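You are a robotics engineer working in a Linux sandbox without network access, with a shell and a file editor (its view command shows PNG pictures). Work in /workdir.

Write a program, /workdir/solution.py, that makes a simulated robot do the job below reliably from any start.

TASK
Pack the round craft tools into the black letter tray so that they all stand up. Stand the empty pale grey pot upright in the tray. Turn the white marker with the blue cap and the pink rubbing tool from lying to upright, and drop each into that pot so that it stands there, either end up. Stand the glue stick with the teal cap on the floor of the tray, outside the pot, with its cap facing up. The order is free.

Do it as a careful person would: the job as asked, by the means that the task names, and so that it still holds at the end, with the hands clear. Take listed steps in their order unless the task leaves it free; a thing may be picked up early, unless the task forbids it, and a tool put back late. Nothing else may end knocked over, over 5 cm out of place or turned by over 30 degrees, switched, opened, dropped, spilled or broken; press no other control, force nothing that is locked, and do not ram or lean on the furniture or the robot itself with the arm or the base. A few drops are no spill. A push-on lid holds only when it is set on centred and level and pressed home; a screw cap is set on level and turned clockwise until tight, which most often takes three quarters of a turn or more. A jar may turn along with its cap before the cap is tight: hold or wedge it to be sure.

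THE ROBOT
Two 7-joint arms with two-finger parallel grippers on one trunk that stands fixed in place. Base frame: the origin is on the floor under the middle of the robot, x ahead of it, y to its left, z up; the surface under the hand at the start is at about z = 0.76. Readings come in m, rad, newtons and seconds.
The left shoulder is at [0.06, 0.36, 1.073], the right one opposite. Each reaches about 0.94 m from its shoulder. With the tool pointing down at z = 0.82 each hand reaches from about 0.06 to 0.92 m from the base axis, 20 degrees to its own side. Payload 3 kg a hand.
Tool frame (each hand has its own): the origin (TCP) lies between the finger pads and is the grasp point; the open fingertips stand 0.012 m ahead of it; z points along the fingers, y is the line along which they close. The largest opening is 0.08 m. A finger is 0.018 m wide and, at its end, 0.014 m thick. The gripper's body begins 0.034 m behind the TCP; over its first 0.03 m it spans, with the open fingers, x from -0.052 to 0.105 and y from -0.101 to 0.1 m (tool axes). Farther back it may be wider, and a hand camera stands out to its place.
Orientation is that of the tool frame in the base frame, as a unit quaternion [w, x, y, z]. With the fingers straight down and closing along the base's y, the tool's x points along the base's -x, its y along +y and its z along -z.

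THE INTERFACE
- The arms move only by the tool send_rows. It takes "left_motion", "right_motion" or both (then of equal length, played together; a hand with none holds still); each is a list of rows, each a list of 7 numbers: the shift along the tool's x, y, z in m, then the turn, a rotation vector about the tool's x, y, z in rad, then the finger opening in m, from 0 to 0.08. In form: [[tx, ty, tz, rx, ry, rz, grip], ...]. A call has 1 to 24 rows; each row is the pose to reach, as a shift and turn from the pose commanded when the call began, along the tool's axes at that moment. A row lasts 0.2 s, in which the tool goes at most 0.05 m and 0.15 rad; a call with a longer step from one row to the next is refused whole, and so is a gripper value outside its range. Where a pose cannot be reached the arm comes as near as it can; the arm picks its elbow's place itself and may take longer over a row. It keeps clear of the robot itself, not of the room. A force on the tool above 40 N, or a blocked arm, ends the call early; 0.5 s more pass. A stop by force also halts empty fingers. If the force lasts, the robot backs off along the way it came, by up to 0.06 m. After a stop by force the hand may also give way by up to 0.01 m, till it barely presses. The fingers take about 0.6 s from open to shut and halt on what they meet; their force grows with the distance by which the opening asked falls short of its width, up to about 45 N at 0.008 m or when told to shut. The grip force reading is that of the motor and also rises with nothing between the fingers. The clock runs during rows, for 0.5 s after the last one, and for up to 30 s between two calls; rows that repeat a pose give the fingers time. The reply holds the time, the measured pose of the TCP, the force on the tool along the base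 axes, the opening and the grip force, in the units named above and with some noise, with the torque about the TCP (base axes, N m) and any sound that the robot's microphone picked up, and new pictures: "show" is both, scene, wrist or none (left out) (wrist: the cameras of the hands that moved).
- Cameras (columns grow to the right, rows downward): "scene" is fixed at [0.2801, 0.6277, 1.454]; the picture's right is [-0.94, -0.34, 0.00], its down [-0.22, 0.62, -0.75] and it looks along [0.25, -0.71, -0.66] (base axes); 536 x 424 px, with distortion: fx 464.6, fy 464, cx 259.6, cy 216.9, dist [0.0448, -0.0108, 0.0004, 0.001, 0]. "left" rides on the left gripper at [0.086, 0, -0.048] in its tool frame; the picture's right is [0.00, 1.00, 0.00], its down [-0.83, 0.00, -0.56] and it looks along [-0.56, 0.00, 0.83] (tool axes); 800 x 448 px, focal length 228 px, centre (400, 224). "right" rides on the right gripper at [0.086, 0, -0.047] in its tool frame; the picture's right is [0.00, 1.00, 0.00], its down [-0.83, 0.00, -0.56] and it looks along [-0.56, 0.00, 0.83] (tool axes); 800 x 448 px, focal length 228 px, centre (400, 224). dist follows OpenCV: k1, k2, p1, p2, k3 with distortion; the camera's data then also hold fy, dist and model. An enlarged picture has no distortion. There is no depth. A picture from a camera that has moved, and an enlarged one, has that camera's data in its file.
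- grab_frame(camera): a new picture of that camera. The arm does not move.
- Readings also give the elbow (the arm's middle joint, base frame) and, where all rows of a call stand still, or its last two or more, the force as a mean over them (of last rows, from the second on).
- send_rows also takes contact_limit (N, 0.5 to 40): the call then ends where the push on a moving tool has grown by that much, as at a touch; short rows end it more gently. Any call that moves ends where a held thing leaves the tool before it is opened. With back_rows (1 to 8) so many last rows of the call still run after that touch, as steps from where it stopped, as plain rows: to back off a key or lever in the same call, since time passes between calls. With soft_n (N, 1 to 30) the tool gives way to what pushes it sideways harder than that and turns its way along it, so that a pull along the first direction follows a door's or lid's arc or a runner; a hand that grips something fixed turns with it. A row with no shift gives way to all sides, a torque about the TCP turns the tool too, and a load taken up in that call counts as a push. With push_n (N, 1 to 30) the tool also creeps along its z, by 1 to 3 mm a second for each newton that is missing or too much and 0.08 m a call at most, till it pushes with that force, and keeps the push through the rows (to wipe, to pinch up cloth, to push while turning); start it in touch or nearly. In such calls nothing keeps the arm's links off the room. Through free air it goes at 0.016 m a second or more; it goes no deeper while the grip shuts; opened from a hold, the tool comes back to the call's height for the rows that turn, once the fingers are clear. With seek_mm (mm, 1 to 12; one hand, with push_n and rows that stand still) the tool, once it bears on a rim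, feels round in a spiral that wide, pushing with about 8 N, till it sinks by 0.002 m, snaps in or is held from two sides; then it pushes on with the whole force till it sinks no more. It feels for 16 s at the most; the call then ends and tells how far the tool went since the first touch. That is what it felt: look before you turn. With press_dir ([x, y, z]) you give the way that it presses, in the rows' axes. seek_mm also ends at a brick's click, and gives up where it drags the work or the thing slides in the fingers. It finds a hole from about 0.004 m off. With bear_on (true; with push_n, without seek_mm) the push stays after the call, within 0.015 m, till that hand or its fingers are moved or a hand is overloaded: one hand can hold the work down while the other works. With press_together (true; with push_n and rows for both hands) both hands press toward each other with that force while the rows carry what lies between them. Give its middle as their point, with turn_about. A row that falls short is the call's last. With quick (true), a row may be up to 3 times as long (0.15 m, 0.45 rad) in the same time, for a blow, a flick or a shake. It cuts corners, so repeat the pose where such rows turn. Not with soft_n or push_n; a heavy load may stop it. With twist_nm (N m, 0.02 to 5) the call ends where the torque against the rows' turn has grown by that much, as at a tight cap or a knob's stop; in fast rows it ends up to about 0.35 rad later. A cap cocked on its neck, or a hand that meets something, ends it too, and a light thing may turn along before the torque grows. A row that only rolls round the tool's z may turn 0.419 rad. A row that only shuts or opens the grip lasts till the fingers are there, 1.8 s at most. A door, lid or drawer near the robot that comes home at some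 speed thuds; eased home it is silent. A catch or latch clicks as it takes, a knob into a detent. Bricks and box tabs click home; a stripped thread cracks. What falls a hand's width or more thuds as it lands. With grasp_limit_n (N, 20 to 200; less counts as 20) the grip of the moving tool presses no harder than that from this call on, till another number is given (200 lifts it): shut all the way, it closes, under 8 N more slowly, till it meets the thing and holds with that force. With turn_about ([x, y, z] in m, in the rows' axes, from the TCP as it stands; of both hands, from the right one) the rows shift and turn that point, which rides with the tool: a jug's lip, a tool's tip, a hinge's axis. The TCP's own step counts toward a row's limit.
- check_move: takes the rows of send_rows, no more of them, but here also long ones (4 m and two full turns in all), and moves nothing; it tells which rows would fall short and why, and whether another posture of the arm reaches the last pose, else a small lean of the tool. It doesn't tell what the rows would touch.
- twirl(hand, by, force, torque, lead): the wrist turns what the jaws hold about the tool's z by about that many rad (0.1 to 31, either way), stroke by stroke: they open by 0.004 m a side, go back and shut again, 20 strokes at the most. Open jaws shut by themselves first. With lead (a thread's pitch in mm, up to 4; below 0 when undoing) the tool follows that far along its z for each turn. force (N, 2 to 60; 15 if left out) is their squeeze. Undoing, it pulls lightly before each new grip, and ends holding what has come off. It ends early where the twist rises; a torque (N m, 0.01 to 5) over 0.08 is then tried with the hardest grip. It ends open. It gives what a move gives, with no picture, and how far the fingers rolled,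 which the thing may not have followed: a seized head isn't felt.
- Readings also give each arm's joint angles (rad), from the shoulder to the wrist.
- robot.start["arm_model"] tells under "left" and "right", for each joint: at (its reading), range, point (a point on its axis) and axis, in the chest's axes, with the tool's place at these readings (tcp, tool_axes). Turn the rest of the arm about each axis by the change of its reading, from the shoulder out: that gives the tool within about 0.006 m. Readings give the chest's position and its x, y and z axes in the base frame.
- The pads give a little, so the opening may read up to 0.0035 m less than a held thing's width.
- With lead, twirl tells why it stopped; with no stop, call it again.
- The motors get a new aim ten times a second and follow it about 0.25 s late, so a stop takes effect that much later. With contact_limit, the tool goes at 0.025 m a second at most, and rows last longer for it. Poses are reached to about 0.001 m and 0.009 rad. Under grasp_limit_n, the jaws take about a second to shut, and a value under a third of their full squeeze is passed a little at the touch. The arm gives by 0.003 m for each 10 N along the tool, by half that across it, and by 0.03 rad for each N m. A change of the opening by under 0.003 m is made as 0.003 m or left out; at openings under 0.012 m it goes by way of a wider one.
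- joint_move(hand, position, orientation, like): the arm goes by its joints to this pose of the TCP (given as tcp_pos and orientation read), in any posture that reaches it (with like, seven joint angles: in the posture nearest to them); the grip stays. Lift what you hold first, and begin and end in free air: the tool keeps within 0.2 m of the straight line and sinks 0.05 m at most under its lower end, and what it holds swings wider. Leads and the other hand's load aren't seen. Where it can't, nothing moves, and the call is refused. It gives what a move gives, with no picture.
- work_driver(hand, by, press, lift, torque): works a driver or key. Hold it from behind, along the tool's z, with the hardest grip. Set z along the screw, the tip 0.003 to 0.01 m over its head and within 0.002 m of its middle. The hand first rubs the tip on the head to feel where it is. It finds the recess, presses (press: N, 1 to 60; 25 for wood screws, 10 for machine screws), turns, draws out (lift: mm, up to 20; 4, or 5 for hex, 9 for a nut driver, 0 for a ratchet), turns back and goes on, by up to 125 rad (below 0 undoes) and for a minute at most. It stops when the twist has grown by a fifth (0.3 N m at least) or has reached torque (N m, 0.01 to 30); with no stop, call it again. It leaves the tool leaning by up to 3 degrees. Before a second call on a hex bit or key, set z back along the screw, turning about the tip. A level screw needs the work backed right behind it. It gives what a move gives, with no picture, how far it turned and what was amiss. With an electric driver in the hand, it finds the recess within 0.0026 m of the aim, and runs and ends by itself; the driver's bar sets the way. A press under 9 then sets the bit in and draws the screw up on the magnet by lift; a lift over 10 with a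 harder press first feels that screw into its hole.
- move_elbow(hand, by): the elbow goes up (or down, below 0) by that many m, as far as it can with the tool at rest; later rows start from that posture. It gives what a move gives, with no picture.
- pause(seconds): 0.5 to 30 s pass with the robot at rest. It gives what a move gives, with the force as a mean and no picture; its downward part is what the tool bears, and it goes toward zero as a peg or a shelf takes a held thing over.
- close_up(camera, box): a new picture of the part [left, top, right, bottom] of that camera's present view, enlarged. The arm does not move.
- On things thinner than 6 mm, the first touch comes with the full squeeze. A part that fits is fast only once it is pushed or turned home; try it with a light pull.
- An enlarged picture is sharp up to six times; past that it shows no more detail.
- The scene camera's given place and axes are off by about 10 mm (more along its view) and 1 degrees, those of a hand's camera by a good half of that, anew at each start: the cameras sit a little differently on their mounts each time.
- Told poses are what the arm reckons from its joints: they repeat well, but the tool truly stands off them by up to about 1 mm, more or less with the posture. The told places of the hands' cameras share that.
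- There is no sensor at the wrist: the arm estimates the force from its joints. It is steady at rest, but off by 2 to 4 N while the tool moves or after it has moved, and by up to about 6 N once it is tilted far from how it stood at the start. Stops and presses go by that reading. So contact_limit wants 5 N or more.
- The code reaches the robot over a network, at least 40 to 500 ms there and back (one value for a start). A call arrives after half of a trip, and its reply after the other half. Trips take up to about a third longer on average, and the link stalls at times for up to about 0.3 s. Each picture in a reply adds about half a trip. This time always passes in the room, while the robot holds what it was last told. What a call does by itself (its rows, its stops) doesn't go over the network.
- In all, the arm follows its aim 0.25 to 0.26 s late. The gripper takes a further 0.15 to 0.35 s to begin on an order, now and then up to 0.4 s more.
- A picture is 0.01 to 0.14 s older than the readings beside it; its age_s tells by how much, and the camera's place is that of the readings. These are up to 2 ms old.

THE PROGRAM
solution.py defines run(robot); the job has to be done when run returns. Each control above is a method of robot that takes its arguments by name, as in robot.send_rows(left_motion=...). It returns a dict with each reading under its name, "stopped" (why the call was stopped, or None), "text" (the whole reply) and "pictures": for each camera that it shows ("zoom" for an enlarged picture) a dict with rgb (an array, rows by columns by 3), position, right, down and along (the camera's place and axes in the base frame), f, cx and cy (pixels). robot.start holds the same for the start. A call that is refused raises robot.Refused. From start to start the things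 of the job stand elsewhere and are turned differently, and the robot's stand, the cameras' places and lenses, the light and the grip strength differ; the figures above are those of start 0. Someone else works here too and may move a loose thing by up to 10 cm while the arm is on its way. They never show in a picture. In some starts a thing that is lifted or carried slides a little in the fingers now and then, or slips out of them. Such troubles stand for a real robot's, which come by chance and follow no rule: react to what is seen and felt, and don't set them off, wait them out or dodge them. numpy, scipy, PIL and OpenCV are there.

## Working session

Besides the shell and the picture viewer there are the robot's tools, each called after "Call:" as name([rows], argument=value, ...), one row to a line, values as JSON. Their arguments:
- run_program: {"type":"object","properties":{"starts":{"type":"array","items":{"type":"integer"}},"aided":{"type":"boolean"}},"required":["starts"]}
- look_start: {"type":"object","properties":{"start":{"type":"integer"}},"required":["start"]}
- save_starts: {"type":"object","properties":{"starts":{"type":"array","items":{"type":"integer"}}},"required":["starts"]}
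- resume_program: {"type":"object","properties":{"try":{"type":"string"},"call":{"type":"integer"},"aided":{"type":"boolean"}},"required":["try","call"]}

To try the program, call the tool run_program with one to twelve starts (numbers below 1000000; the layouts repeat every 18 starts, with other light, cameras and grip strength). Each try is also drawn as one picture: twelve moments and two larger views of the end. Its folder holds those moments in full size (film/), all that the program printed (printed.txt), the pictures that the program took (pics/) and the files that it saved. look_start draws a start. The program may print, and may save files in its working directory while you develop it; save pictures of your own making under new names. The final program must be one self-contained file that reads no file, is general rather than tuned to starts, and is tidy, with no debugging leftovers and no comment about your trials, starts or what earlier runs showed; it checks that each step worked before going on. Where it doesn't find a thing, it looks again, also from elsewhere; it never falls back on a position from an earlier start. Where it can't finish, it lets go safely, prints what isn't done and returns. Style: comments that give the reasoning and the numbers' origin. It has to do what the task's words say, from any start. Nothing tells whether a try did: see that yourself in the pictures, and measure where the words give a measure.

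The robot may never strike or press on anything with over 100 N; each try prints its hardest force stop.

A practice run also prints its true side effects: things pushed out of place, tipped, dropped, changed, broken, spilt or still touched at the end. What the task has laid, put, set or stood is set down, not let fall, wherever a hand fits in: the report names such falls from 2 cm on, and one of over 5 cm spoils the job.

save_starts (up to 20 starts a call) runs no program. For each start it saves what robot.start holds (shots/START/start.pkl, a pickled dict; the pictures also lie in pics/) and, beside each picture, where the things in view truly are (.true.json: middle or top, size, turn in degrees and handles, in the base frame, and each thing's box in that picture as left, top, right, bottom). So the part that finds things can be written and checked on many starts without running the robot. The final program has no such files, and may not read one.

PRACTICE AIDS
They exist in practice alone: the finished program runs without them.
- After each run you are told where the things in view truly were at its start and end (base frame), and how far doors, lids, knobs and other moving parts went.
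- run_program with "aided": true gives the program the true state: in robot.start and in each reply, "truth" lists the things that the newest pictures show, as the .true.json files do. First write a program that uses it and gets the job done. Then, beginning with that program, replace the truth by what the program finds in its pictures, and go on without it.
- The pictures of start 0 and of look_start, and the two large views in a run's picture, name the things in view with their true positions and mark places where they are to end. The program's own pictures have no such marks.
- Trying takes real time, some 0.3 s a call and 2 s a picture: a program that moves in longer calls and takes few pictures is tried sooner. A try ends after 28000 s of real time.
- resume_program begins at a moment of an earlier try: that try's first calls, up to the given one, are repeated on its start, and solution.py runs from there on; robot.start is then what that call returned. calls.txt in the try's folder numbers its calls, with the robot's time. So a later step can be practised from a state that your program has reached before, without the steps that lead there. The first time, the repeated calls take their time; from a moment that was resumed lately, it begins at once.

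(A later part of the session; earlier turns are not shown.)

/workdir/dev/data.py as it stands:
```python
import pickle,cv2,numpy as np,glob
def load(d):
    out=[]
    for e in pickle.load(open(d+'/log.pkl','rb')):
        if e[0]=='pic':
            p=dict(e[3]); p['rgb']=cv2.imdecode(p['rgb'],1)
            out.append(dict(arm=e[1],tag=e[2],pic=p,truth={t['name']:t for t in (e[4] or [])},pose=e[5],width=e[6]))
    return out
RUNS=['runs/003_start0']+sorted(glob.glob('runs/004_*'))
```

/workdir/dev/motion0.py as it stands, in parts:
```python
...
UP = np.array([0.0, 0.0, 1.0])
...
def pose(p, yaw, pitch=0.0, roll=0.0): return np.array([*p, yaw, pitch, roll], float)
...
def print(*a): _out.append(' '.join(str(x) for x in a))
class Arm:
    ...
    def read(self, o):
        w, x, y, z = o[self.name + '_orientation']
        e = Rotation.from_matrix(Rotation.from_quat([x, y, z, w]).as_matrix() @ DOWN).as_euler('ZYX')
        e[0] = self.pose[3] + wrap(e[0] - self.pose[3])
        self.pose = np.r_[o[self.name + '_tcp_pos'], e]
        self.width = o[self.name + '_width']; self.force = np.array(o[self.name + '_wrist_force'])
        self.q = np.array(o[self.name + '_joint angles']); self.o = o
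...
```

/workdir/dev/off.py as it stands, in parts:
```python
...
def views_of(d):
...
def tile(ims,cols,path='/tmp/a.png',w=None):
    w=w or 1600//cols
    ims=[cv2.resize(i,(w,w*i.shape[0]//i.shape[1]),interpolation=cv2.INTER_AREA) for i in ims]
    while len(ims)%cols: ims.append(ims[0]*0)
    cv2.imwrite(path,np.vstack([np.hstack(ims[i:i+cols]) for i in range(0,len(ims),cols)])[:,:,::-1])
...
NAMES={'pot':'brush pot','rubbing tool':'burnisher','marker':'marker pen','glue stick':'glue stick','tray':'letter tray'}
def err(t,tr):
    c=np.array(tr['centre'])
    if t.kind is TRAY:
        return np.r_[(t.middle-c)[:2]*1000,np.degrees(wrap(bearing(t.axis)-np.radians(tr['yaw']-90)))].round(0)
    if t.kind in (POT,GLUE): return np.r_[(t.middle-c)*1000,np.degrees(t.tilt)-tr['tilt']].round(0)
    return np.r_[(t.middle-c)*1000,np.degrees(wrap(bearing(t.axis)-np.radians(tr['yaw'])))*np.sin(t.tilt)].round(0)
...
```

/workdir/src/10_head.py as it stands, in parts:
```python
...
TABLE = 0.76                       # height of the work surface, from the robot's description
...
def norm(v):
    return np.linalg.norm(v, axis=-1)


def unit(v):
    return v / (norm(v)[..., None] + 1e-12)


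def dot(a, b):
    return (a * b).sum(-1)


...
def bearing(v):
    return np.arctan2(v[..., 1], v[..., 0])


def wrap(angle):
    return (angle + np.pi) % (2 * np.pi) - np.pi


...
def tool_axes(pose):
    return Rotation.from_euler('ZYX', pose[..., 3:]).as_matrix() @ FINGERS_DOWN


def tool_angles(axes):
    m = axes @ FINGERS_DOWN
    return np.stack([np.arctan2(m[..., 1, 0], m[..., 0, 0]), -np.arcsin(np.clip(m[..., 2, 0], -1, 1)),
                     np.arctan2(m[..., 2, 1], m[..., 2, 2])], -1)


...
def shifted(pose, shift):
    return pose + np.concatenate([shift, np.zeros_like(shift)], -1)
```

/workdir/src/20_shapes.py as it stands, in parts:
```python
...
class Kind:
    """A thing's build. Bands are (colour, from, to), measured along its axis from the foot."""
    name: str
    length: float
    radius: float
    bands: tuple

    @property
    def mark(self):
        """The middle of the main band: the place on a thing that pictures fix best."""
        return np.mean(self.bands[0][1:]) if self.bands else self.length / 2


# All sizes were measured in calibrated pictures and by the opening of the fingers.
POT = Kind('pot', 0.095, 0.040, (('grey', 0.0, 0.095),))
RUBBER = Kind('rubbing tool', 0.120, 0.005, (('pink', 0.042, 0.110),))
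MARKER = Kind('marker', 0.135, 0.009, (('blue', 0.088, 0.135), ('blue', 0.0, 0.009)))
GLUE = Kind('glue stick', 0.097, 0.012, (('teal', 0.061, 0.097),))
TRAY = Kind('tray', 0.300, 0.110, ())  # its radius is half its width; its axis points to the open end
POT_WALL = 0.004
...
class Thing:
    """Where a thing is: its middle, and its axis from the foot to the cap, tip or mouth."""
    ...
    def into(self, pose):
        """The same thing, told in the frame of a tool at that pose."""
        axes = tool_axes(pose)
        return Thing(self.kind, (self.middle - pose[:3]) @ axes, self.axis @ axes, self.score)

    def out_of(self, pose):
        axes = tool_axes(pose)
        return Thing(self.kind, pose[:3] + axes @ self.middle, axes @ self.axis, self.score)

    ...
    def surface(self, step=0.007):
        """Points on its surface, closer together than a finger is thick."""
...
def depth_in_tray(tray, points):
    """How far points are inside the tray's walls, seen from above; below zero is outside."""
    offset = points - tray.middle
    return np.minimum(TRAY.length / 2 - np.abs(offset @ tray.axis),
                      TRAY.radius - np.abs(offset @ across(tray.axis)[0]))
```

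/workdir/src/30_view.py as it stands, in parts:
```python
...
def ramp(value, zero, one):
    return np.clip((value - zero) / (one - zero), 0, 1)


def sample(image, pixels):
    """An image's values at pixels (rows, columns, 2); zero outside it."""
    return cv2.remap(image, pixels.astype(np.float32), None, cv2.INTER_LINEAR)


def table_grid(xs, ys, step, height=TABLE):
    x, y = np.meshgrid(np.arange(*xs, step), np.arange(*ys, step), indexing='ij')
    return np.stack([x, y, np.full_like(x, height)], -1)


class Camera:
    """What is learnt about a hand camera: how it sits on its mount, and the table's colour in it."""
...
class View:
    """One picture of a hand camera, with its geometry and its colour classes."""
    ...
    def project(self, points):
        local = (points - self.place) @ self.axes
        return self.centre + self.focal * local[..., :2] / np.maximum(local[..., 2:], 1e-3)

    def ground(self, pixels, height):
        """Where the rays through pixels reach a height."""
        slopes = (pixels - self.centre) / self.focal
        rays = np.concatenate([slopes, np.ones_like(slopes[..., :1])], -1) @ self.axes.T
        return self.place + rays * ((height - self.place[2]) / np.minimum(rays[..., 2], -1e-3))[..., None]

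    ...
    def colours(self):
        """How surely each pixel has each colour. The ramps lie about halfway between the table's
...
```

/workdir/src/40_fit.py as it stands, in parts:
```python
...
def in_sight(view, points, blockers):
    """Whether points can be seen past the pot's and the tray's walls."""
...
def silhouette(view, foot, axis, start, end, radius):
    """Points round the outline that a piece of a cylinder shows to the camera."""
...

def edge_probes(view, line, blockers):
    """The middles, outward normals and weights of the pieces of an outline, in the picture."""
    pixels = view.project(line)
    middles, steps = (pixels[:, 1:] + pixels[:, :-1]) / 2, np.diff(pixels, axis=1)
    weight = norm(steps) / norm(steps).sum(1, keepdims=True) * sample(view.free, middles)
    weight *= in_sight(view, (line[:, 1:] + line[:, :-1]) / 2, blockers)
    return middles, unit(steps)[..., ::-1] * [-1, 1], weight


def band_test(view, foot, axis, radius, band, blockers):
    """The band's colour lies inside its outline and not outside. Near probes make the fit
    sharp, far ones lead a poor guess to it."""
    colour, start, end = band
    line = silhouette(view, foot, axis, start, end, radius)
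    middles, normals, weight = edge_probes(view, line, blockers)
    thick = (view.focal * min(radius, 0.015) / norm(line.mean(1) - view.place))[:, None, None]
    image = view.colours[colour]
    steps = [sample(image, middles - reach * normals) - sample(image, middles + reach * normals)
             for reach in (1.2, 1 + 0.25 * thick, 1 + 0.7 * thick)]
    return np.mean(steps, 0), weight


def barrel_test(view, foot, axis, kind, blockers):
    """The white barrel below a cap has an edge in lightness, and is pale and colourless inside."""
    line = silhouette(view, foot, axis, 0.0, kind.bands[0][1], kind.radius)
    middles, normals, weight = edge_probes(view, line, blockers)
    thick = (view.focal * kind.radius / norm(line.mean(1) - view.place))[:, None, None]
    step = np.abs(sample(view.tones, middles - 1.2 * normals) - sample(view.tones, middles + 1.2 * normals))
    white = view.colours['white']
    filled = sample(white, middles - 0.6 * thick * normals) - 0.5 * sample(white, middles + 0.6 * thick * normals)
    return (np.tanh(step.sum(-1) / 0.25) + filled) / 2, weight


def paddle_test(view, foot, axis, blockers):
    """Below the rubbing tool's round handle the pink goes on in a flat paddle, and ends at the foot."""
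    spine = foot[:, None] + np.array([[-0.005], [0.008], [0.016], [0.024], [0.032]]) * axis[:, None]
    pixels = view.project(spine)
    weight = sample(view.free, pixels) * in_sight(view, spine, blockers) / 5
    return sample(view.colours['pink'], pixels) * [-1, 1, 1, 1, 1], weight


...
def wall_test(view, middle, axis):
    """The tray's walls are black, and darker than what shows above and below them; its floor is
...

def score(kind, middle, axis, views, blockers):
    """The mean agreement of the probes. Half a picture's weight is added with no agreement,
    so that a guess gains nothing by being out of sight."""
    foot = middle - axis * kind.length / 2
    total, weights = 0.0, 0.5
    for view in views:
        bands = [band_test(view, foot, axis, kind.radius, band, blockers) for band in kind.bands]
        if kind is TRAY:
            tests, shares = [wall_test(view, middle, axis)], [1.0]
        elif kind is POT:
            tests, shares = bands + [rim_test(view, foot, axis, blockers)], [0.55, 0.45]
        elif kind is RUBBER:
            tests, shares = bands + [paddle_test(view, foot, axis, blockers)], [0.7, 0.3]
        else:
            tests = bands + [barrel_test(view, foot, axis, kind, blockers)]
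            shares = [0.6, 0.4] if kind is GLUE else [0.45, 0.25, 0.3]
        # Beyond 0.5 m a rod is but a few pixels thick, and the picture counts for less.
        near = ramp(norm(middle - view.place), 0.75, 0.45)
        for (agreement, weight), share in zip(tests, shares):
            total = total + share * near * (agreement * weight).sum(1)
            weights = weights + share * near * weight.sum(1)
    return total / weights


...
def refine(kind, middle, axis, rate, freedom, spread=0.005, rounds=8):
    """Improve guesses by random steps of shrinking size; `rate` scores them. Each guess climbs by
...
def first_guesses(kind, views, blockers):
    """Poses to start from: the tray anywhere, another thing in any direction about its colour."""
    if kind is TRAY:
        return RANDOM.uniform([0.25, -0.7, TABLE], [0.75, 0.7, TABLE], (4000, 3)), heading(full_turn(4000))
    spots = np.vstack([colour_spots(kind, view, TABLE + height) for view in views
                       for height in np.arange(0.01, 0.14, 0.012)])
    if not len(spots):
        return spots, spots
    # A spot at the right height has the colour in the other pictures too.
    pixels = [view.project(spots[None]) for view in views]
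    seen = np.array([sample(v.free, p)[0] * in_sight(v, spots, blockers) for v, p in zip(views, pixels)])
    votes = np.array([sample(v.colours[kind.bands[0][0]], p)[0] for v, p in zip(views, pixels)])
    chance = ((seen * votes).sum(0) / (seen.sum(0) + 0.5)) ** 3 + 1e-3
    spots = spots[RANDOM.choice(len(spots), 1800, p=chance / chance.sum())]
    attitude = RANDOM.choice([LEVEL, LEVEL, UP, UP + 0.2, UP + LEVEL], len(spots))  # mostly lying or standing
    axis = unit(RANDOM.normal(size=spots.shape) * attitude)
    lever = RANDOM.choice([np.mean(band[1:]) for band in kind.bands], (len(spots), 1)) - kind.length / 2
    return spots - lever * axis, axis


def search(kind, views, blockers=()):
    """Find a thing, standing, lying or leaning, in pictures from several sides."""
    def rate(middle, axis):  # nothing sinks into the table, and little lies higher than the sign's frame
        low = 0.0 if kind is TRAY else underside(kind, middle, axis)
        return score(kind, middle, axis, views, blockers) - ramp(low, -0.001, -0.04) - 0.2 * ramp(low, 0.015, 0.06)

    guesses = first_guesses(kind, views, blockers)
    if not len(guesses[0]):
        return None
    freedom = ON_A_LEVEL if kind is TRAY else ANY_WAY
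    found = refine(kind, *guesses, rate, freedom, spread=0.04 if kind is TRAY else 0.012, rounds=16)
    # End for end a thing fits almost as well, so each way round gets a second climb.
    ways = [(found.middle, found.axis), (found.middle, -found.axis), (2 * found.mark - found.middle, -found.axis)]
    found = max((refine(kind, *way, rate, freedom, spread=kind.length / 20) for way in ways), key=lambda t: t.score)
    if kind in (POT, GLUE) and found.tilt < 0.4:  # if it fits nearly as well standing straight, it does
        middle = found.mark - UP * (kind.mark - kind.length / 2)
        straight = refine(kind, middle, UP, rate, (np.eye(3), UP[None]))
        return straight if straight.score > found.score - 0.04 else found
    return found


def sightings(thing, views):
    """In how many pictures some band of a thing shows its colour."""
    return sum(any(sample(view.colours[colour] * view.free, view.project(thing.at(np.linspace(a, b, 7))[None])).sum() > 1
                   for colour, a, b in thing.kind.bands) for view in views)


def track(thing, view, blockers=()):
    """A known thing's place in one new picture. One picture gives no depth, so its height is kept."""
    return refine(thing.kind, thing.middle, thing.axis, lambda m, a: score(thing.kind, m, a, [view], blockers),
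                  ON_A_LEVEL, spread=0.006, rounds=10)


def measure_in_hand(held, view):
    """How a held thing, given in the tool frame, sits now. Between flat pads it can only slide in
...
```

View /tmp/a.png

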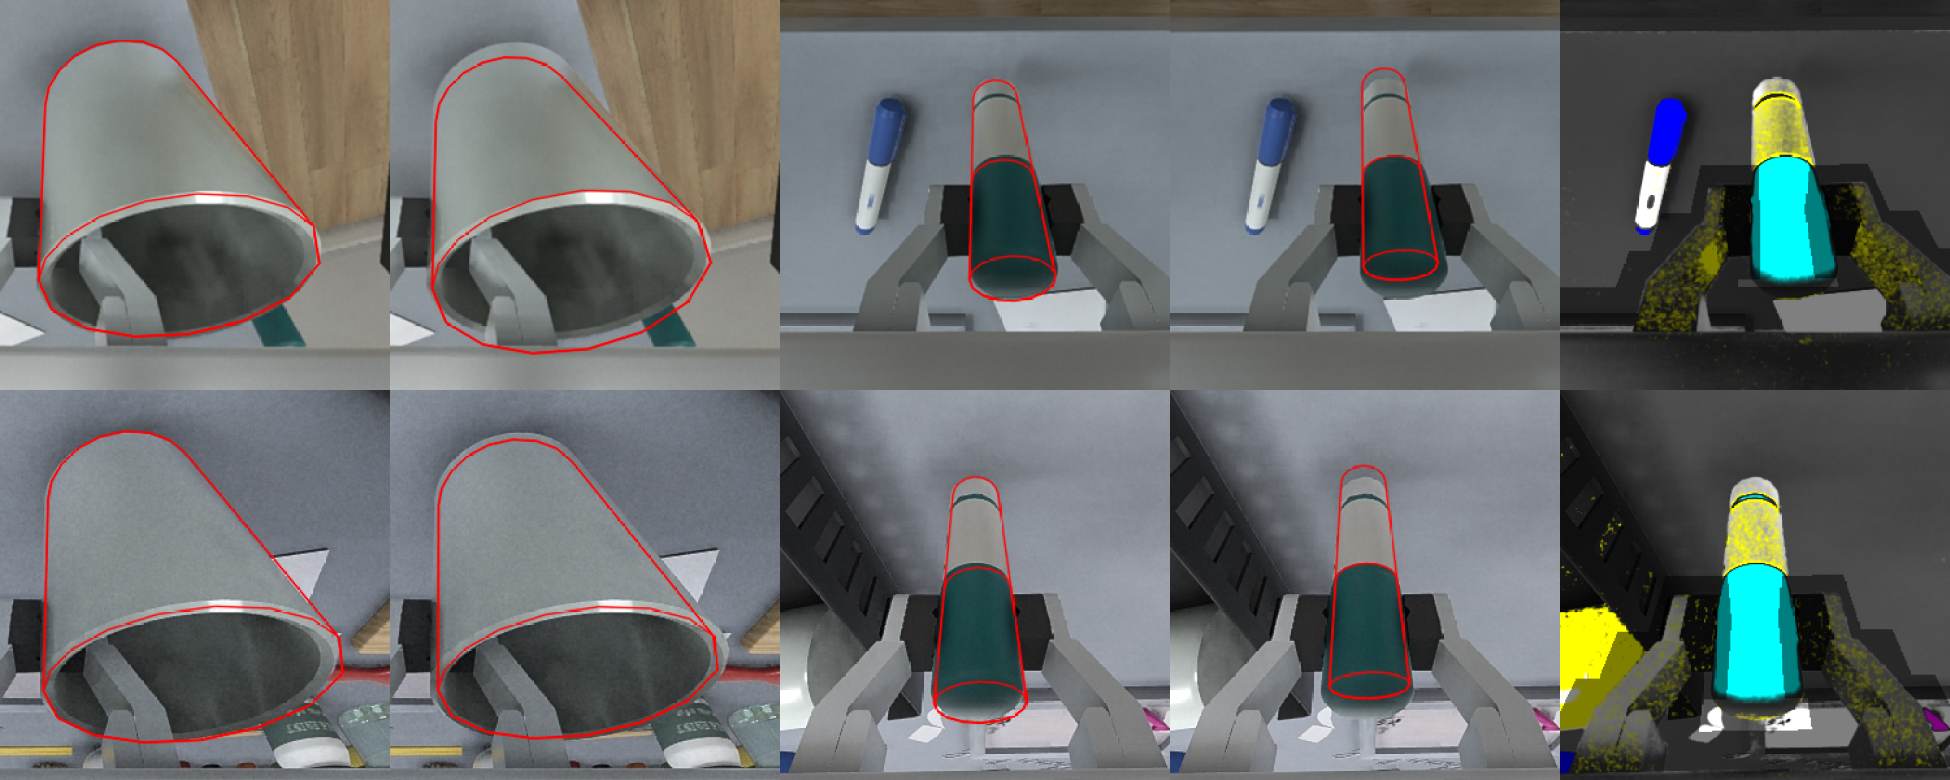

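```bash
cd /workdir && python - <<'E'
p='/workdir/src/40_fit.py'; s=open(p).read()
a=s.index("def edge_probes"); b=s.index("def paddle_test")
s=s[:a]+'''def band_test(view, foot, axis, radius, band, blockers):
    """A band's outline is an edge, with its colour inside and not outside. Near probes make the
    fit sharp, far ones lead a poor guess to it. Pale colours fade where they mirror the table,
    so for them the bare edge counts more."""
    colour, start, end = band
    line = silhouette(view, foot, axis, start, end, radius)
    pixels = view.project(line)
    middles, steps = (pixels[:, 1:] + pixels[:, :-1]) / 2, np.diff(pixels, axis=1)
    outward = unit(steps)[..., ::-1] * [-1, 1]
    thick = (view.focal * min(radius, 0.015) / norm(line.mean(1) - view.place))[:, None, None]

    def drop(image, reach):
        return sample(image, middles - reach * outward) - sample(image, middles + reach * outward)

    coloured = np.mean([drop(view.colours[colour], 1.2 + share * thick) for share in (0, 0.25, 0.7)], 0)
    edge = np.tanh(np.abs(drop(view.tones, 1.2 + 0.03 * thick)).sum(-1) / 0.2)
    share = 0.5 if colour in ('grey', 'white') else 0.2
    weight = norm(steps) / norm(steps).sum(1, keepdims=True) * sample(view.free, middles)
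    return share * edge + (1 - share) * coloured, weight * in_sight(view, (line[:, 1:] + line[:, :-1]) / 2, blockers)


'''+s[b:]
a=s.index("        bands = [band_test"); b=s.index("        # Beyond 0.5 m")
s=s[:a]+'''        tests = [band_test(view, foot, axis, kind.radius, band, blockers) for band in kind.bands]
        if kind is TRAY:
            tests.append(wall_test(view, middle, axis))
        elif kind in (POT, RUBBER):
            tests.append((rim_test if kind is POT else paddle_test)(view, foot, axis, blockers))
'''+s[b:]
s=s.replace("zip(tests, shares)","zip(tests, kind.shares)")
s=s.replace("[np.mean(band[1:]) for band in kind.bands]","[np.mean(band[1:]) for band in kind.vivid]")
s=s.replace("for colour, a, b in thing.kind.bands)","for colour, a, b in thing.kind.vivid)")
open(p,'w').write(s)
p='/workdir/src/20_shapes.py'; s=open(p).read()
s=s.replace("""measured along its axis from the foot.\"\"\"""","""measured along its axis from the foot. Shares
    tell how much each band, and then the test of a rim, paddle or wall, counts in finding it.\"\"\"""")
s=s.replace("""    bands: tuple

""","""    bands: tuple
    shares: tuple

    @property
    def vivid(self):
        return [band for band in self.bands if band[0] != 'white']

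""")
s=s.replace("(('grey', 0.0, 0.095),))","(('grey', 0.0, 0.095),), (0.6, 0.4))")
s=s.replace("(('pink', 0.042, 0.110),))","(('pink', 0.042, 0.110),), (0.7, 0.3))")
s=s.replace("(('blue', 0.088, 0.135), ('blue', 0.0, 0.009)))","(('blue', 0.088, 0.135), ('blue', 0.0, 0.009), ('white', 0.009, 0.088)),\n              (0.45, 0.25, 0.3))")
s=s.replace("(('teal', 0.061, 0.097),))","(('teal', 0.060, 0.095), ('white', 0.0, 0.060)), (0.6, 0.4))")
s=s.replace("0.110, ())","0.110, (), (1.0,))")
open(p,'w').write(s)
E
cat > /tmp/t7.py <<'E'
exec(open('dev/off.py').read())
for d in sorted(glob.glob('runs/005*'))[::2]+['runs/005_start9']:
    D=views_of(d); V=[e['view'] for e in D[:10]]
    idx=[i for i,e in enumerate(D) if e['tag']=='lifted']
    for k,i in zip((POT,GLUE,RUBBER,MARKER),idx):
        t=search(k,V); n=NAMES[k.name]; s=d[-2:]+' '+k.name[:3]+f' {t.score:.2f}'
        for e in D[i-2:i]:
            t=track(t,e['view']); s+=f" |{e['tag']} {t.score:.2f} {err(t,e['truth'][n]).astype(int)}"
        h=t.into(shifted(D[i]['pose'],-UP*(0.03 if k in(POT,GLUE) else 0.04)))
        def sc(h,e): w=h.out_of(e['pose']); return score(k,w.middle[None],w.axis[None],[e['view']],())[0]
        for e in D[i:i+2]:
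            if e['tag'] not in('lifted','held') or n not in e['truth']: continue
            m=measure_in_hand(h,e['view']); s+=f" |{e['tag']} {m.score:.2f} +{m.score-sc(h,e):.2f} {err(m.out_of(e['pose']),e['truth'][n]).astype(int)}"
        for a in (0.12,-0.12):
            Rr=Rotation.from_rotvec([0,a,0]).as_matrix(); e=D[i]; h2=Thing(k,Rr@h.middle,Rr@h.axis)
            m=measure_in_hand(h2,e['view']); s+=f" |pert +{m.score-sc(h2,e):.2f} {err(m.out_of(e['pose']),e['truth'][n]).astype(int)}"
        print(s)
E
python /tmp/t7.py
```

```text
10 pot 0.61 |hover 0.48 [ 1  0 -1  0] |near 0.43 [ 1  0 -1  0] |lifted 0.41 +0.04 [ 2  0 -1  1] |held 0.42 +0.03 [ 3  1 -1  1] |pert +0.13 [ 2  1 -2  2] |pert +0.14 [ 2  1 -1  1]
10 glu 0.57 |hover 0.56 [-2  0  1  0] |near 0.51 [-3 -1  1  0] |lifted 0.33 +0.04 [-1  0 -1  0] |held 0.35 +0.06 [ 1  0 -4  1] |pert +0.06 [-1  0 -5  7] |pert +0.09 [-1  0 -2  0]
10 rub 0.80 |hover 0.59 [-4  6  0  0] |near 0.59 [-3  6  0  0] |lifted 0.46 +0.19 [-5  4  2 -2] |held 0.44 +0.41 [0 5 1 0] |pert +0.26 [-5  4  0  0] |pert +0.17 [-5  5  0 -3]
10 mar 0.69 |hover 0.56 [-1  1 -1  0] |near 0.49 [ 0  1 -1  0] |lifted 0.43 +0.12 [ 0  1  0 -1] |held 0.44 +0.06 [-2  1  0 -1] |pert +0.17 [ 0  1 -3  0] |pert +0.16 [-1  1  0 -1]
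12 pot 0.58 |hover 0.47 [1 0 2 0] |near 0.38 [1 2 2 0] |lifted 0.33 +0.09 [2 3 0 0] |held 0.34 +0.10 [ 5  2 -1  1] |pert +0.14 [2 2 1 0] |pert +0.20 [ 2  3  1 -1]
12 glu 0.65 |hover 0.54 [0 1 2 0] |near 0.49 [0 0 2 0] |lifted 0.35 +0.08 [ 2  1 -2  4] |held 0.41 +0.11 [ 2  0 -3  1] |pert +0.10 [ 2  1 -2  4] |pert +0.10 [ 3  2 -3  1]
12 rub 0.81 |hover 0.59 [0 6 1 0] |near 0.58 [ 0  6  1 -1] |lifted 0.45 +0.14 [-2  4  2  0] |held 0.45 +0.08 [10  2 -5 -1] |pert +0.19 [-3  3  6  1] |pert +0.16 [ 6 11  4 -1]
12 mar 0.66 |hover 0.55 [-1  0  1 -1] |near 0.50 [-1  0  1  0] |lifted 0.42 +0.09 [-1  0 -1 -1] |held 0.36 +0.04 [ 0  0 -1  0] |pert +0.09 [-1  0 -1 -1] |pert +0.15 [-2 -1 -1  0]
15 pot 0.64 |hover 0.48 [1 0 1 0] |near 0.44 [2 1 1 0] |lifted 0.38 +0.06 [3 2 0 0] |held 0.41 +0.04 [3 3 0 0] |pert +0.15 [ 2  1 -1  2] |pert +0.15 [3 1 0 0]
15 glu 0.67 |hover 0.48 [ 0 -1  1  0] |near 0.50 [0 1 1 0] |lifted 0.38 +0.06 [ 0  0 -2  0] |held 0.38 +0.10 [1 0 0 0] |pert +0.06 [ 0  0 -3  5] |pert +0.08 [-1 -2 -4  1]
15 rub 0.80 |hover 0.59 [-2  5 -2 -1] |near 0.58 [-2  6 -2  0] |lifted 0.46 +0.15 [-4  3 -1  0] |held 0.45 +0.11 [-3 -5 -1  0] |pert +0.15 [-4  3  0  0] |pert +0.14 [-3  4 -1 -2]
15 mar 0.70 |hover 0.57 [-1  1  0 -1] |near 0.53 [0 2 0 0] |lifted 0.43 +0.05 [-1  1 -2  0] |held 0.40 +0.06 [ 1  2 -1  1] |pert +0.11 [ 0  1 -2  0] |pert +0.13 [-1  2 -2  0]
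t8 pot 0.61 |hover 0.50 [2 0 0 0] |near 0.44 [2 0 0 0] |lifted 0.37 +0.09 [ 3  2 -2  1] |held 0.39 +0.09 [ 3  2 -2  1] |pert +0.17 [ 3  2 -1  1] |pert +0.18 [ 3  2 -2  1]
t8 glu 0.67 |hover 0.55 [-1  0  0  0] |near 0.52 [-1  1  0  0] |lifted 0.33 +0.05 [ 1  1 -3  0] |held 0.36 +0.05 [ 2  1 -6  1] |pert +0.07 [ 1  1 -3  0] |pert +0.09 [ 2  2 -5  1]
t8 rub 0.82 |hover 0.59 [-3  6 -1  0] |near 0.58 [-2  7 -1 -1] |lifted 0.45 +0.38 [-5  4  0  0] |held 0.45 +0.17 [-7  0 -7  1] |pert +0.36 [-6  3  3 -1] |pert +0.35 [-3  5 -3 -1]
t8 mar 0.61 |hover 0.56 [ 0  0 -1 -1] |near 0.51 [ 0  0 -1 -1] |lifted 0.42 +0.05 [ 0  2 -2  0] |held 0.35 +0.07 [ 0 -2 -1 -1] |pert +0.13 [ 0  1 -3  0] |pert +0.14 [ 0  1 -3  0]
t9 pot 0.65 |hover 0.49 [ 0 -1  1  0] |near 0.45 [ 1 -2  1  0] |lifted 0.40 +0.03 [1 0 0 0] |held 0.43 +0.01 [ 0 -1  0  0] |pert +0.11 [ 1 -1  1  2] |pert +0.14 [1 1 0 1]
t9 glu 0.65 |hover 0.54 [0 0 1 0] |near 0.50 [0 0 1 0] |lifted 0.31 +0.07 [ 3  1 -4  0] |held 0.34 +0.04 [ 2  0 -4  2] |pert +0.05 [ 3  0 -5  0] |pert +0.13 [ 3  2 -5  2]
t9 rub 0.82 |hover 0.59 [-2  5 -1  0] |near 0.59 [-1  5 -1 -1] |lifted 0.45 +0.07 [-3  5  0 -1] |held 0.45 +0.12 [-4 -2  0 -1] |pert +0.06 [-5  4  3  0] |pert +0.10 [ 4 11  1 -1]
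t9 mar 0.71 |hover 0.57 [ 1 -4  0  0] |near 0.53 [ 1 -3  0 -1] |lifted 0.45 +0.06 [ 1 -3 -1  0] |held 0.44 +0.12 [-2 -2  0  0] |pert +0.14 [ 2 -3  0  0] |pert +0.16 [ 1 -3 -1  0]
```

```bash
cd /workdir && python - <<'E'
p='/workdir/src/40_fit.py'; s=open(p).read()
s=s.replace('''def score(kind, middle, axis, views, blockers):
    """The mean agreement of the probes. Half a picture's weight is added with no agreement,
    so that a guess gains nothing by being out of sight."""
''','''def evidence(kind, middle, axis, views, blockers):
    """The summed agreement and weight of all probes; one full sight of a thing weighs one."""
    middle, axis = np.atleast_2d(middle, axis)
''').replace("total, weights = 0.0, 0.5","total, weights = 0.0, 0.0").replace('''    return total / weights
''','''    return total, weights


def score(kind, middle, axis, views, blockers):
    """The mean agreement, with half a picture of none added, so that hiding gains a guess nothing."""
    total, weight = evidence(kind, middle, axis, views, blockers)
    return total / (weight + 0.5)
''')
s=s.replace('''def search(kind, views, blockers=()):''','''def search(kind, views, blockers=(), expected=None):''')
s=s.replace('''(2 * found.mark - found.middle, -found.axis)]
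''','''(2 * found.mark - found.middle, -found.axis)]
    ways += [(expected.middle, expected.axis)] if expected else []
''')
a=s.index("def track")
s=s[:a]+'''def track(thing, views, blockers=(), spread=0.006):
    """A known thing's place in new pictures. Its height is kept, so one picture is enough."""
    return refine(thing.kind, thing.middle, thing.axis, lambda m, a: score(thing.kind, m, a, views, blockers),
                  ON_A_LEVEL, spread, rounds=12)


def measure_in_hand(held, view):
    """How a held thing, given in the tool frame, sits now. Between flat pads it can only slide in
    their plane and turn about the closing line. The camera sees that plane edge on and can be
    some 4 degrees out, so a change has to earn its place by a better fit, and a turn of under
    5 degrees, which topples nothing, is ignored."""
    was = held.out_of(view.pose)
    x, y, z = tool_axes(view.pose).T
    gripped_at = -held.middle @ held.axis

    def rate(middle, axis):
        slide = middle - was.middle + gripped_at * (axis - was.axis)
        doubt = 2 * norm(slide) + 8 * norm(np.cross(slide, was.axis)) + 0.3 * norm(axis - was.axis)
        return score(held.kind, middle, axis, [view], ()) - doubt

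    freedom = np.array([was.axis, 0.4 * x, 0.1 * y, 0.4 * z]), np.array([y, 0.2 * x, 0.2 * z])
    now = refine(held.kind, was.middle, was.axis, rate, freedom, spread=0.012, rounds=20).into(view.pose)
    if norm(now.axis - held.axis) < 0.09:
        return Thing(held.kind, held.middle + held.axis * ((now.middle - held.middle) @ held.axis), held.axis, now.score)
    return now
'''
open(p,'w').write(s)
E
cat > src/35_survey.py <<'E'


# ------------------------------------------------------------------ calibration and the table

FLAT_THINGS = TABLE + 0.005  # the usual height of the papers, ruler and sign that give landmarks


def landmarks(views, slack):
    """Pixel pairs that show the same spot in two views. Each picture is first drawn as if seen
    from straight above, so that patches can be matched by a shift of `slack` cells at most."""
    cell, half = 0.0012, 10  # about one pixel on the table, and half a patch in cells
    grid = table_grid((0.5, 1.15), (-0.6, 0.6), cell, FLAT_THINGS)
    details, usable = [], []
    for view in views:
        pixels = view.project(grid)
        grey = np.log(sample(view.rgb.mean(2, dtype=np.float32), pixels) + 20)
        details.append(cv2.GaussianBlur(grey, (0, 0), 1.2) - cv2.GaussianBlur(grey, (0, 0), 5))
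        good = (sample(cv2.erode(view.free, np.ones((9, 9))), pixels) > 0.99) & (norm(grid - view.place) < 0.55)
        good, rim = cv2.erode(good.astype(np.uint8), np.ones((2 * half + 1,) * 2)), half + slack
        usable.append(np.pad(good[rim:-rim, rim:-rim], rim))
    pairs = []
    for i, j in combinations(range(len(views)), 2):
        corners = cv2.goodFeaturesToTrack(details[i], 200, 0.006, 8, mask=usable[i] & usable[j], blockSize=9)
        found = []
        for col, row in [] if corners is None else corners.reshape(-1, 2).astype(int):
            patch, window = (details[k][row - r:row + r + 1, col - r:col + r + 1] for k, r in ((i, half), (j, rim)))
            match = cv2.matchTemplate(window, patch, cv2.TM_CCOEFF_NORMED)
            peak = np.array(np.unravel_index(match.argmax(), match.shape))
            if match.max() < 0.9 or np.abs(peak - slack).max() == slack:
                continue
            top = match[peak[0] - 1:peak[0] + 2, peak[1] - 1:peak[1] + 2]
            twist = (top[0, 0] + top[2, 2] - top[0, 2] - top[2, 0]) / 4
            bend = np.array([[np.diff(top[:, 1], 2)[0], twist], [twist, np.diff(top[1], 2)[0]]])
            if np.linalg.eigvalsh(bend)[1] < -0.02:  # a sharp peak, not a ridge along some edge
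                shift = peak - slack - np.linalg.solve(bend, np.array(np.gradient(top))[:, 1, 1])
                found.append([grid[row, col], grid[row, col] + cell * np.r_[shift, 0]])
        if found:
            pairs.append([(views[k], views[k].project(np.array(found)[:, n])) for n, k in enumerate((i, j))])
    return pairs


def calibrate(camera, views):
    """Learn a camera's table colour and mount; tells whether there were landmarks enough. With the
    right mount, the two rays to a landmark meet (to 0.5 mm) near the table (to 0.03 m)."""
    middle = table_grid((0.42, 0.66), (-0.1, 0.5), 0.01)  # mostly bare, so the median is the table
    camera.table_colour = np.median(np.vstack([
        sample(view.rgb.astype(np.float32), view.project(middle))[sample(view.free, view.project(middle)) > 0.99]
        for view in views]), axis=0)

    def misfit(mount, pairs, tolerance):
        camera.mount = mount
        errors = []
        for (one, at_one), (other, at_other) in pairs:
            gap, above = (one.ground(at_one, z) - other.ground(at_other, z) for z in (FLAT_THINGS, FLAT_THINGS + 0.03))
            parallax = above - gap
            errors += [np.cross(unit(parallax), gap)[:, 2] / 0.0005,
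                       dot(unit(parallax), gap) / np.hypot(0.0005, norm(parallax))]
        errors = np.concatenate(errors) / tolerance
        # False matches count only by their logarithm; the mount is told to about 6 mm and 0.7 degrees.
        return np.r_[np.sign(errors) * np.sqrt(np.log1p(errors ** 2)), mount[:3] / 0.006, mount[3:] / 0.012]

    for slack, tolerances in [(20, (8, 2)), (5, (1,))]:
        pairs = landmarks(views, slack)
        if sum(len(pair[0][1]) for pair in pairs) < 50:
            return False
        for tolerance in tolerances:
            camera.mount = least_squares(misfit, camera.mount, args=(pairs, tolerance), x_scale=0.005).x
    return True


class TableMap:
    """The table from above: how far each cell is from its edge, and from anything that lies on it."""
    CELL = 0.005
    GRID = table_grid((0.1, 1.1), (-0.9, 0.9), CELL)

    def __init__(self, views, things):
        seen, plain = 0, 0
        for view in views:
            pixels = view.project(self.GRID)
            light, green, blue = sample(cv2.blur(view.tones, (3, 3)), pixels).transpose(2, 0, 1)
            sees = (sample(view.free, pixels) > 0.99) & (norm(self.GRID - view.place) < 0.7)
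            seen = seen + sees
            plain = plain + (sees & (np.abs(light) < 0.5) & (np.abs(green) < 0.02) & (np.abs(blue) < 0.035))
        # The opening drops specks under 0.035 m; the rest spans the table.
        bare = cv2.morphologyEx((plain > 0.6 * seen).astype(np.uint8), cv2.MORPH_OPEN, np.ones((7, 7)))
        top = cv2.fillConvexPoly(np.zeros_like(bare), cv2.convexHull(cv2.findNonZero(bare)), 1)
        self.to_edge = self.distance_to(top == 0)
        # The job's own things, with their shadows, are kept track of one by one and are no clutter.
        own = self.distance_to(self.heights(np.vstack([thing.surface() for thing in things])) > TABLE) < 0.04
        for thing in things:
            own |= thing.kind is TRAY and depth_in_tray(thing, self.GRID) > 0
        self.to_clutter = self.distance_to((top > bare) & ~own)

    def distance_to(self, cells):
        return np.minimum(cv2.distanceTransform((~cells).astype(np.uint8), cv2.DIST_L2, 5) * self.CELL, 1.0)

    def cells(self, points):
        index = np.round((points[..., :2] - self.GRID[0, 0, :2]) / self.CELL).astype(int)
        return tuple(np.moveaxis(np.clip(index, 0, np.array(self.GRID.shape[:2]) - 1), -1, 0))

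    def heights(self, points):
        heights = np.full(self.GRID.shape[:2], TABLE)
        np.maximum.at(heights, self.cells(points), points[:, 2])
        return heights
E
cat > src/50_arm.py <<'E'


# ------------------------------------------------------------------------------------- an arm

FREE_HEIGHT = TABLE + 0.24  # joint moves may sag by 0.05 m and still clear the marker in the pot
BALL_RADII = np.array([0.06, 0.055, 0.055, 0.05, 0.05, 0.08, 0.08])  # wrist, flange and forearm


class Arm:
    """One arm: its latest readings, its kinematics and its moves."""

    def __init__(self, robot, name):
        self.robot, self.name, self.camera = robot, name, Camera()
        model = robot.start['arm_model'][name]
        chest, frame = np.array(robot.start['chest position']), np.array(robot.start['chest axes'])
        self.home_joints, self.limits = np.array(model['at']), np.array(model['range']).T
        self.pivots, self.spindles = chest + model['point'] @ frame, unit(model['axis'] @ frame)
        self.home_place, self.home_axes = chest + model['tcp'] @ frame, (model['tool_axes'] @ frame).T
        self.shoulder, self.side = self.pivots[0], np.sign(self.pivots[0, 1])
        self.pose, self.opening = np.zeros(6), 0.08
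        self.read(robot.start)

    def read(self, reply):
        """Take in a reply. The yaw is counted on past half a turn, as the wrist does."""
        angles = tool_angles(Rotation.from_quat(np.roll(reply[self.name + '_orientation'], -1)).as_matrix())
        angles[0] = self.pose[3] + wrap(angles[0] - self.pose[3])
        self.pose = np.r_[reply[self.name + '_tcp_pos'], angles]
        self.width = reply[self.name + '_width']
        return reply.get('stopped')

    def forward(self, joints):
        """The tool's place and axes, and each joint's pivot and spindle, for many postures."""
        turn, shift = np.tile(np.eye(3), (len(joints), 1, 1)), np.zeros((len(joints), 3))
        pivots, spindles = [], []
        for change, pivot, spindle in zip((joints - self.home_joints).T, self.pivots, self.spindles):
            pivots.append(turn @ pivot + shift)
            spindles.append(turn @ spindle)
            turn = turn @ Rotation.from_rotvec(np.outer(change, spindle)).as_matrix()
            shift = pivots[-1] - turn @ pivot
        return turn @ self.home_place + shift, turn @ self.home_axes, np.stack(pivots, 1), np.stack(spindles, 1)

    def solve(self, poses):
        """Elbow-up postures for many poses, by damped least squares from the posture at the start.
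        Gives the joints, the strain (0 with 0.5 rad to spare in every joint, 1 at a limit, infinite
        out of reach) and the middles of balls that cover the wrist and forearm."""
        places, axes = poses[:, :3], tool_axes(poses)
        swing = bearing(places - self.shoulder) - bearing(self.home_place - self.shoulder)
        joints = np.tile(self.home_joints, (len(poses), 1))
        joints[:, 0] += swing * self.spindles[0, 2]
        joints[:, 6] += (poses[:, 3] - tool_angles(self.home_axes)[0] - swing) * self.spindles[6, 2]
        low, high = self.limits[0] + 0.05, self.limits[1] - 0.05
        low[3] = 0.5  # the elbow stays well bent, away from the stretched arm's singularity
        for _ in range(40):
            joints = np.clip(joints, low, high)
            place, turn, pivots, spindles = self.forward(joints)
            # A lever of 0.3 m makes turns comparable with shifts.
            miss = np.c_[places - place, 0.3 * Rotation.from_matrix(axes @ turn.transpose(0, 2, 1)).as_rotvec()]
            rates = np.concatenate([np.cross(spindles, place[:, None] - pivots), 0.3 * spindles], 2)
            step = rates @ np.linalg.solve(rates.transpose(0, 2, 1) @ rates + 1e-3 * np.eye(6), miss[..., None])
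            joints = joints + step[..., 0] / np.maximum(1, np.abs(step).max(1) / 0.2)
        spare = np.minimum(joints - low, high - joints).min(1)
        strain = np.where(norm(miss) < 0.002, ramp(spare, 0.5, 0.0) ** 2, np.inf)
        wrist, hinge, fingers = pivots[:, 5], spindles[:, 5], turn[:, :, 2]
        forearm = unit(pivots[:, 3] - wrist)
        balls = np.stack([wrist, wrist + 0.07 * hinge, wrist - 0.07 * hinge, place - 0.15 * fingers,
                          place - 0.22 * fingers, wrist + 0.1 * forearm, wrist + 0.2 * forearm], 1)
        return joints, strain, balls

    def send(self, rows, **limits):
        return self.read(self.robot.send_rows(**{self.name + '_motion': rows}, **limits))

    def move(self, *way, step=0.04, **limits):
        """Go through poses, by `step` and 0.13 rad a row at most. Gives why it stopped, or None."""
        path = []
        for start, end in zip((self.pose,) + way, way):
            rows = max(norm((end - start)[:3]) / step, turn_between(start, end) / 0.13)
            path += list(np.linspace(start, end, int(rows) + 2)[1:])
        for part in np.array_split(np.array(path), (len(path) + 23) // 24):
            axes = tool_axes(self.pose)
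            turns = Rotation.from_matrix(axes.T @ tool_axes(part)).as_rotvec()
            rows = np.c_[(part[:, :3] - self.pose[:3]) @ axes, turns, np.full(len(part), self.opening)]
            stopped = self.send(rows.tolist(), **limits)
            if stopped:
                return stopped
            if norm((self.pose - part[-1])[:3]) > 0.008 or turn_between(self.pose, part[-1]) > 0.02:
                return 'fell short'
        return None

    def rise(self, by, step=0.02):
        return self.move(shifted(self.pose, by * UP), step=step)

    def grip(self, opening):
        self.opening = float(opening)
        return self.send([[0, 0, 0, 0, 0, 0, self.opening]])

    def swing(self, goal):
        """Take the empty hand to a pose by way of free air. Going by the joints renews the planned
        posture, from which the elbow drifts over many rows."""
        if self.pose[2] < FREE_HEIGHT - 0.005:
            self.rise(FREE_HEIGHT - self.pose[2], step=0.04)
        high = shifted(goal, UP * max(0.0, FREE_HEIGHT - goal[2]))
        try:
            reply = self.robot.joint_move(
                hand=self.name, position=high[:3].tolist(), like=self.solve(high[None])[0][0].tolist(),
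                orientation=np.roll(Rotation.from_matrix(tool_axes(high)).as_quat(), 1).tolist())
            self.pose = high
            stopped = self.read(reply)
        except self.robot.Refused:
            stopped = self.move(high)
        return stopped or (self.move(goal) if goal[2] < FREE_HEIGHT else None)

    def park(self):
        """Wait high up at the arm's own side, out of the other arm's way."""
        rest = np.array([0.42, 0.7 * self.side, 1.1, 0.0, 0.3, 0.0])
        if norm((self.pose - rest)[:3]) > 0.02:
            self.swing(rest)

    def look(self):
        picture = self.robot.grab_frame(camera=self.name)['pictures'][self.name]
        return View(picture, self.camera, self.pose, self.width)
E
cat >> src/10_head.py <<'E'


def turn_between(one, other):
    """An upper bound on the angle between two poses."""
    change = other - one
    return norm(change[..., 3:5]) + np.abs(change[..., 5])
E
cat > /tmp/t9.py <<'E'
exec(open('dev/off.py').read())
CAL=pickle.load(open('dev/CAL.pkl','rb')); ims=[]
for d in sorted(glob.glob('runs/005*')):
    D=load(d); V=[]
    for arm in ['right','left']:
        c=Camera(); W=[View(e['pic'],c,e['pose'],e['width']) for e in D[:10] if e['arm']==arm]
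        t=time.time(); ok=calibrate(c,W); V+=W; print(d[-2:],ok,(c.mount*1000).round(1),((c.mount-CAL[d,arm][:6])*1000).round(1),round(time.time()-t,1))
    T=[search(k,V) for k in (TRAY,POT,RUBBER,MARKER,GLUE)]
    m=TableMap(V,T); ims.append((np.dstack([np.clip(m.to_edge*10,0,1),np.clip(m.to_clutter*10,0,1),m.heights(np.vstack([t.surface() for t in T]))>TABLE])*255).astype(np.uint8))
tile(ims,4)
E
python /tmp/t9.py; python - <<'E'
import pickle,glob,numpy as np
for d in sorted(glob.glob('/workdir/runs/00[345]*')):
    print(d[-7:],[l[:60] for l in open(d+'/out.txt') if 'SHORT' in l or 'REFUSED' in l] if glob.glob(d+'/out.txt') else '')
E
```

```text
10 True [-2.   2.6 -2.7 -8.5 -0.8 -5.8] [ 0.   0.   0.1  0.1 -0.1  0.1] 1.1
10 True [ -0.6   0.8  -8.9 -14.5   7.7  -5. ] [ 0.  -0.1 -0.1 -0.4 -0.   0.2] 1.2
11 True [ -1.2  -1.6  -5.5 -12.3  14.3   0. ] [-0.2  0.3  0.2  0.5  0.5 -0.4] 1.1
11 True [ 4.3  5.7 -9.5 -0.5 -0.6 -0.9] [-0.1  0.  -0.   0.1  0.2 -0.1] 1.2
12 True [-3.6 -5.3  2.2  3.4 -1.3  4.7] [ 0.   0.  -0.  -0.  -0.   0.1] 0.9
12 True [ 2.5  4.3  4.9  8.  -3.8  6.9] [ 0.1 -0.   0.  -0.  -0.1 -0. ] 1.0
13 True [ 1.4 -3.2 -4.3  5.4 -4.6 -0.9] [-0.   0.1 -0.1  0.3  0.1 -0.2] 1.0
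13 True [ 2.6 -0.8  6.   2.3 -6.7 -3.2] [ 0.  -0.   0.   0.  -0.  -0.1] 1.1
15 True [-1.4 -1.5  7.2  3.2 -3.9 14.4] [-0.  -0.1  0.2 -0.1 -0.   0.4] 1.1
15 True [-2.  -3.6 -3.6  7.4  0.5 -7.3] [ 0.  -0.  -0.   0.  -0.1 -0.2] 1.1
t7 True [-2.6  3.1  4.6 -1.2  0.7  8.3] [ 0.  -0.1  0.1  0.  -0.1  0.2] 1.1
t7 True [ 1.4 -1.9 -1.2  9.1 -4.8 -2.4] [ 0.1  0.   0.   0.  -0.2  0.1] 1.1
t8 True [  0.7  -3.3  -8.  -11.1   0.2  -1.3] [ 0.1 -0.1 -0.2 -0.3 -0.3  0.1] 1.1
t8 True [-1.   1.1 -3.6  1.5 10.1  4.8] [-0.   0.1  0.   0.1  0.1 -0. ] 1.0
t9 True [  1.1   1.2 -13.3   5.2   3.1  -9.5] [ 0.1 -0.  -0.1 -0.2 -0.2 -0.1] 1.1
t9 True [-9.8  8.4 -9.8  6.5 -9.   9.6] [ 0.1  0.  -0.1  0.1 -0.1 -0. ] 1.0
_start0 
_start1 []
_start2 ['  SHORT [-0.01   0.007 -0.006  0.004 -0.257 -0.001] ip_force']
_start3 ['  SHORT [-0.017  0.01  -0.01  -0.001 -0.434 -0.006] ght_grip']
_start4 ['  SHORT [ 0.022  0.041 -0.039  0.    -0.783  0.002] ce: 0.0\n', '  SHORT [-0.001  0.002 -0.012  0.     0.     0.   ] 545\n', '  SHORT [-0.032  0.01  -0.017 -0.001 -0.756  0.005] ip_force']
_start5 ['  SHORT [-0.011  0.005 -0.011  0.002 -0.214 -0.002] 8\n']
_start6 ['  SHORT [-0.005  0.016 -0.008 -0.003 -0.326 -0.001] \n']
start10 []
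start11 ['  REFUSED it found no way there; nothing moved\n', '  SHORT [-0.008 -0.004  0.003  0.242 -0.081  0.002] ]\n']
start12 []
start13 []
start15 []
_start7 []
_start8 []
_start9 ['  REFUSED it found no way there; nothing moved\n']
```

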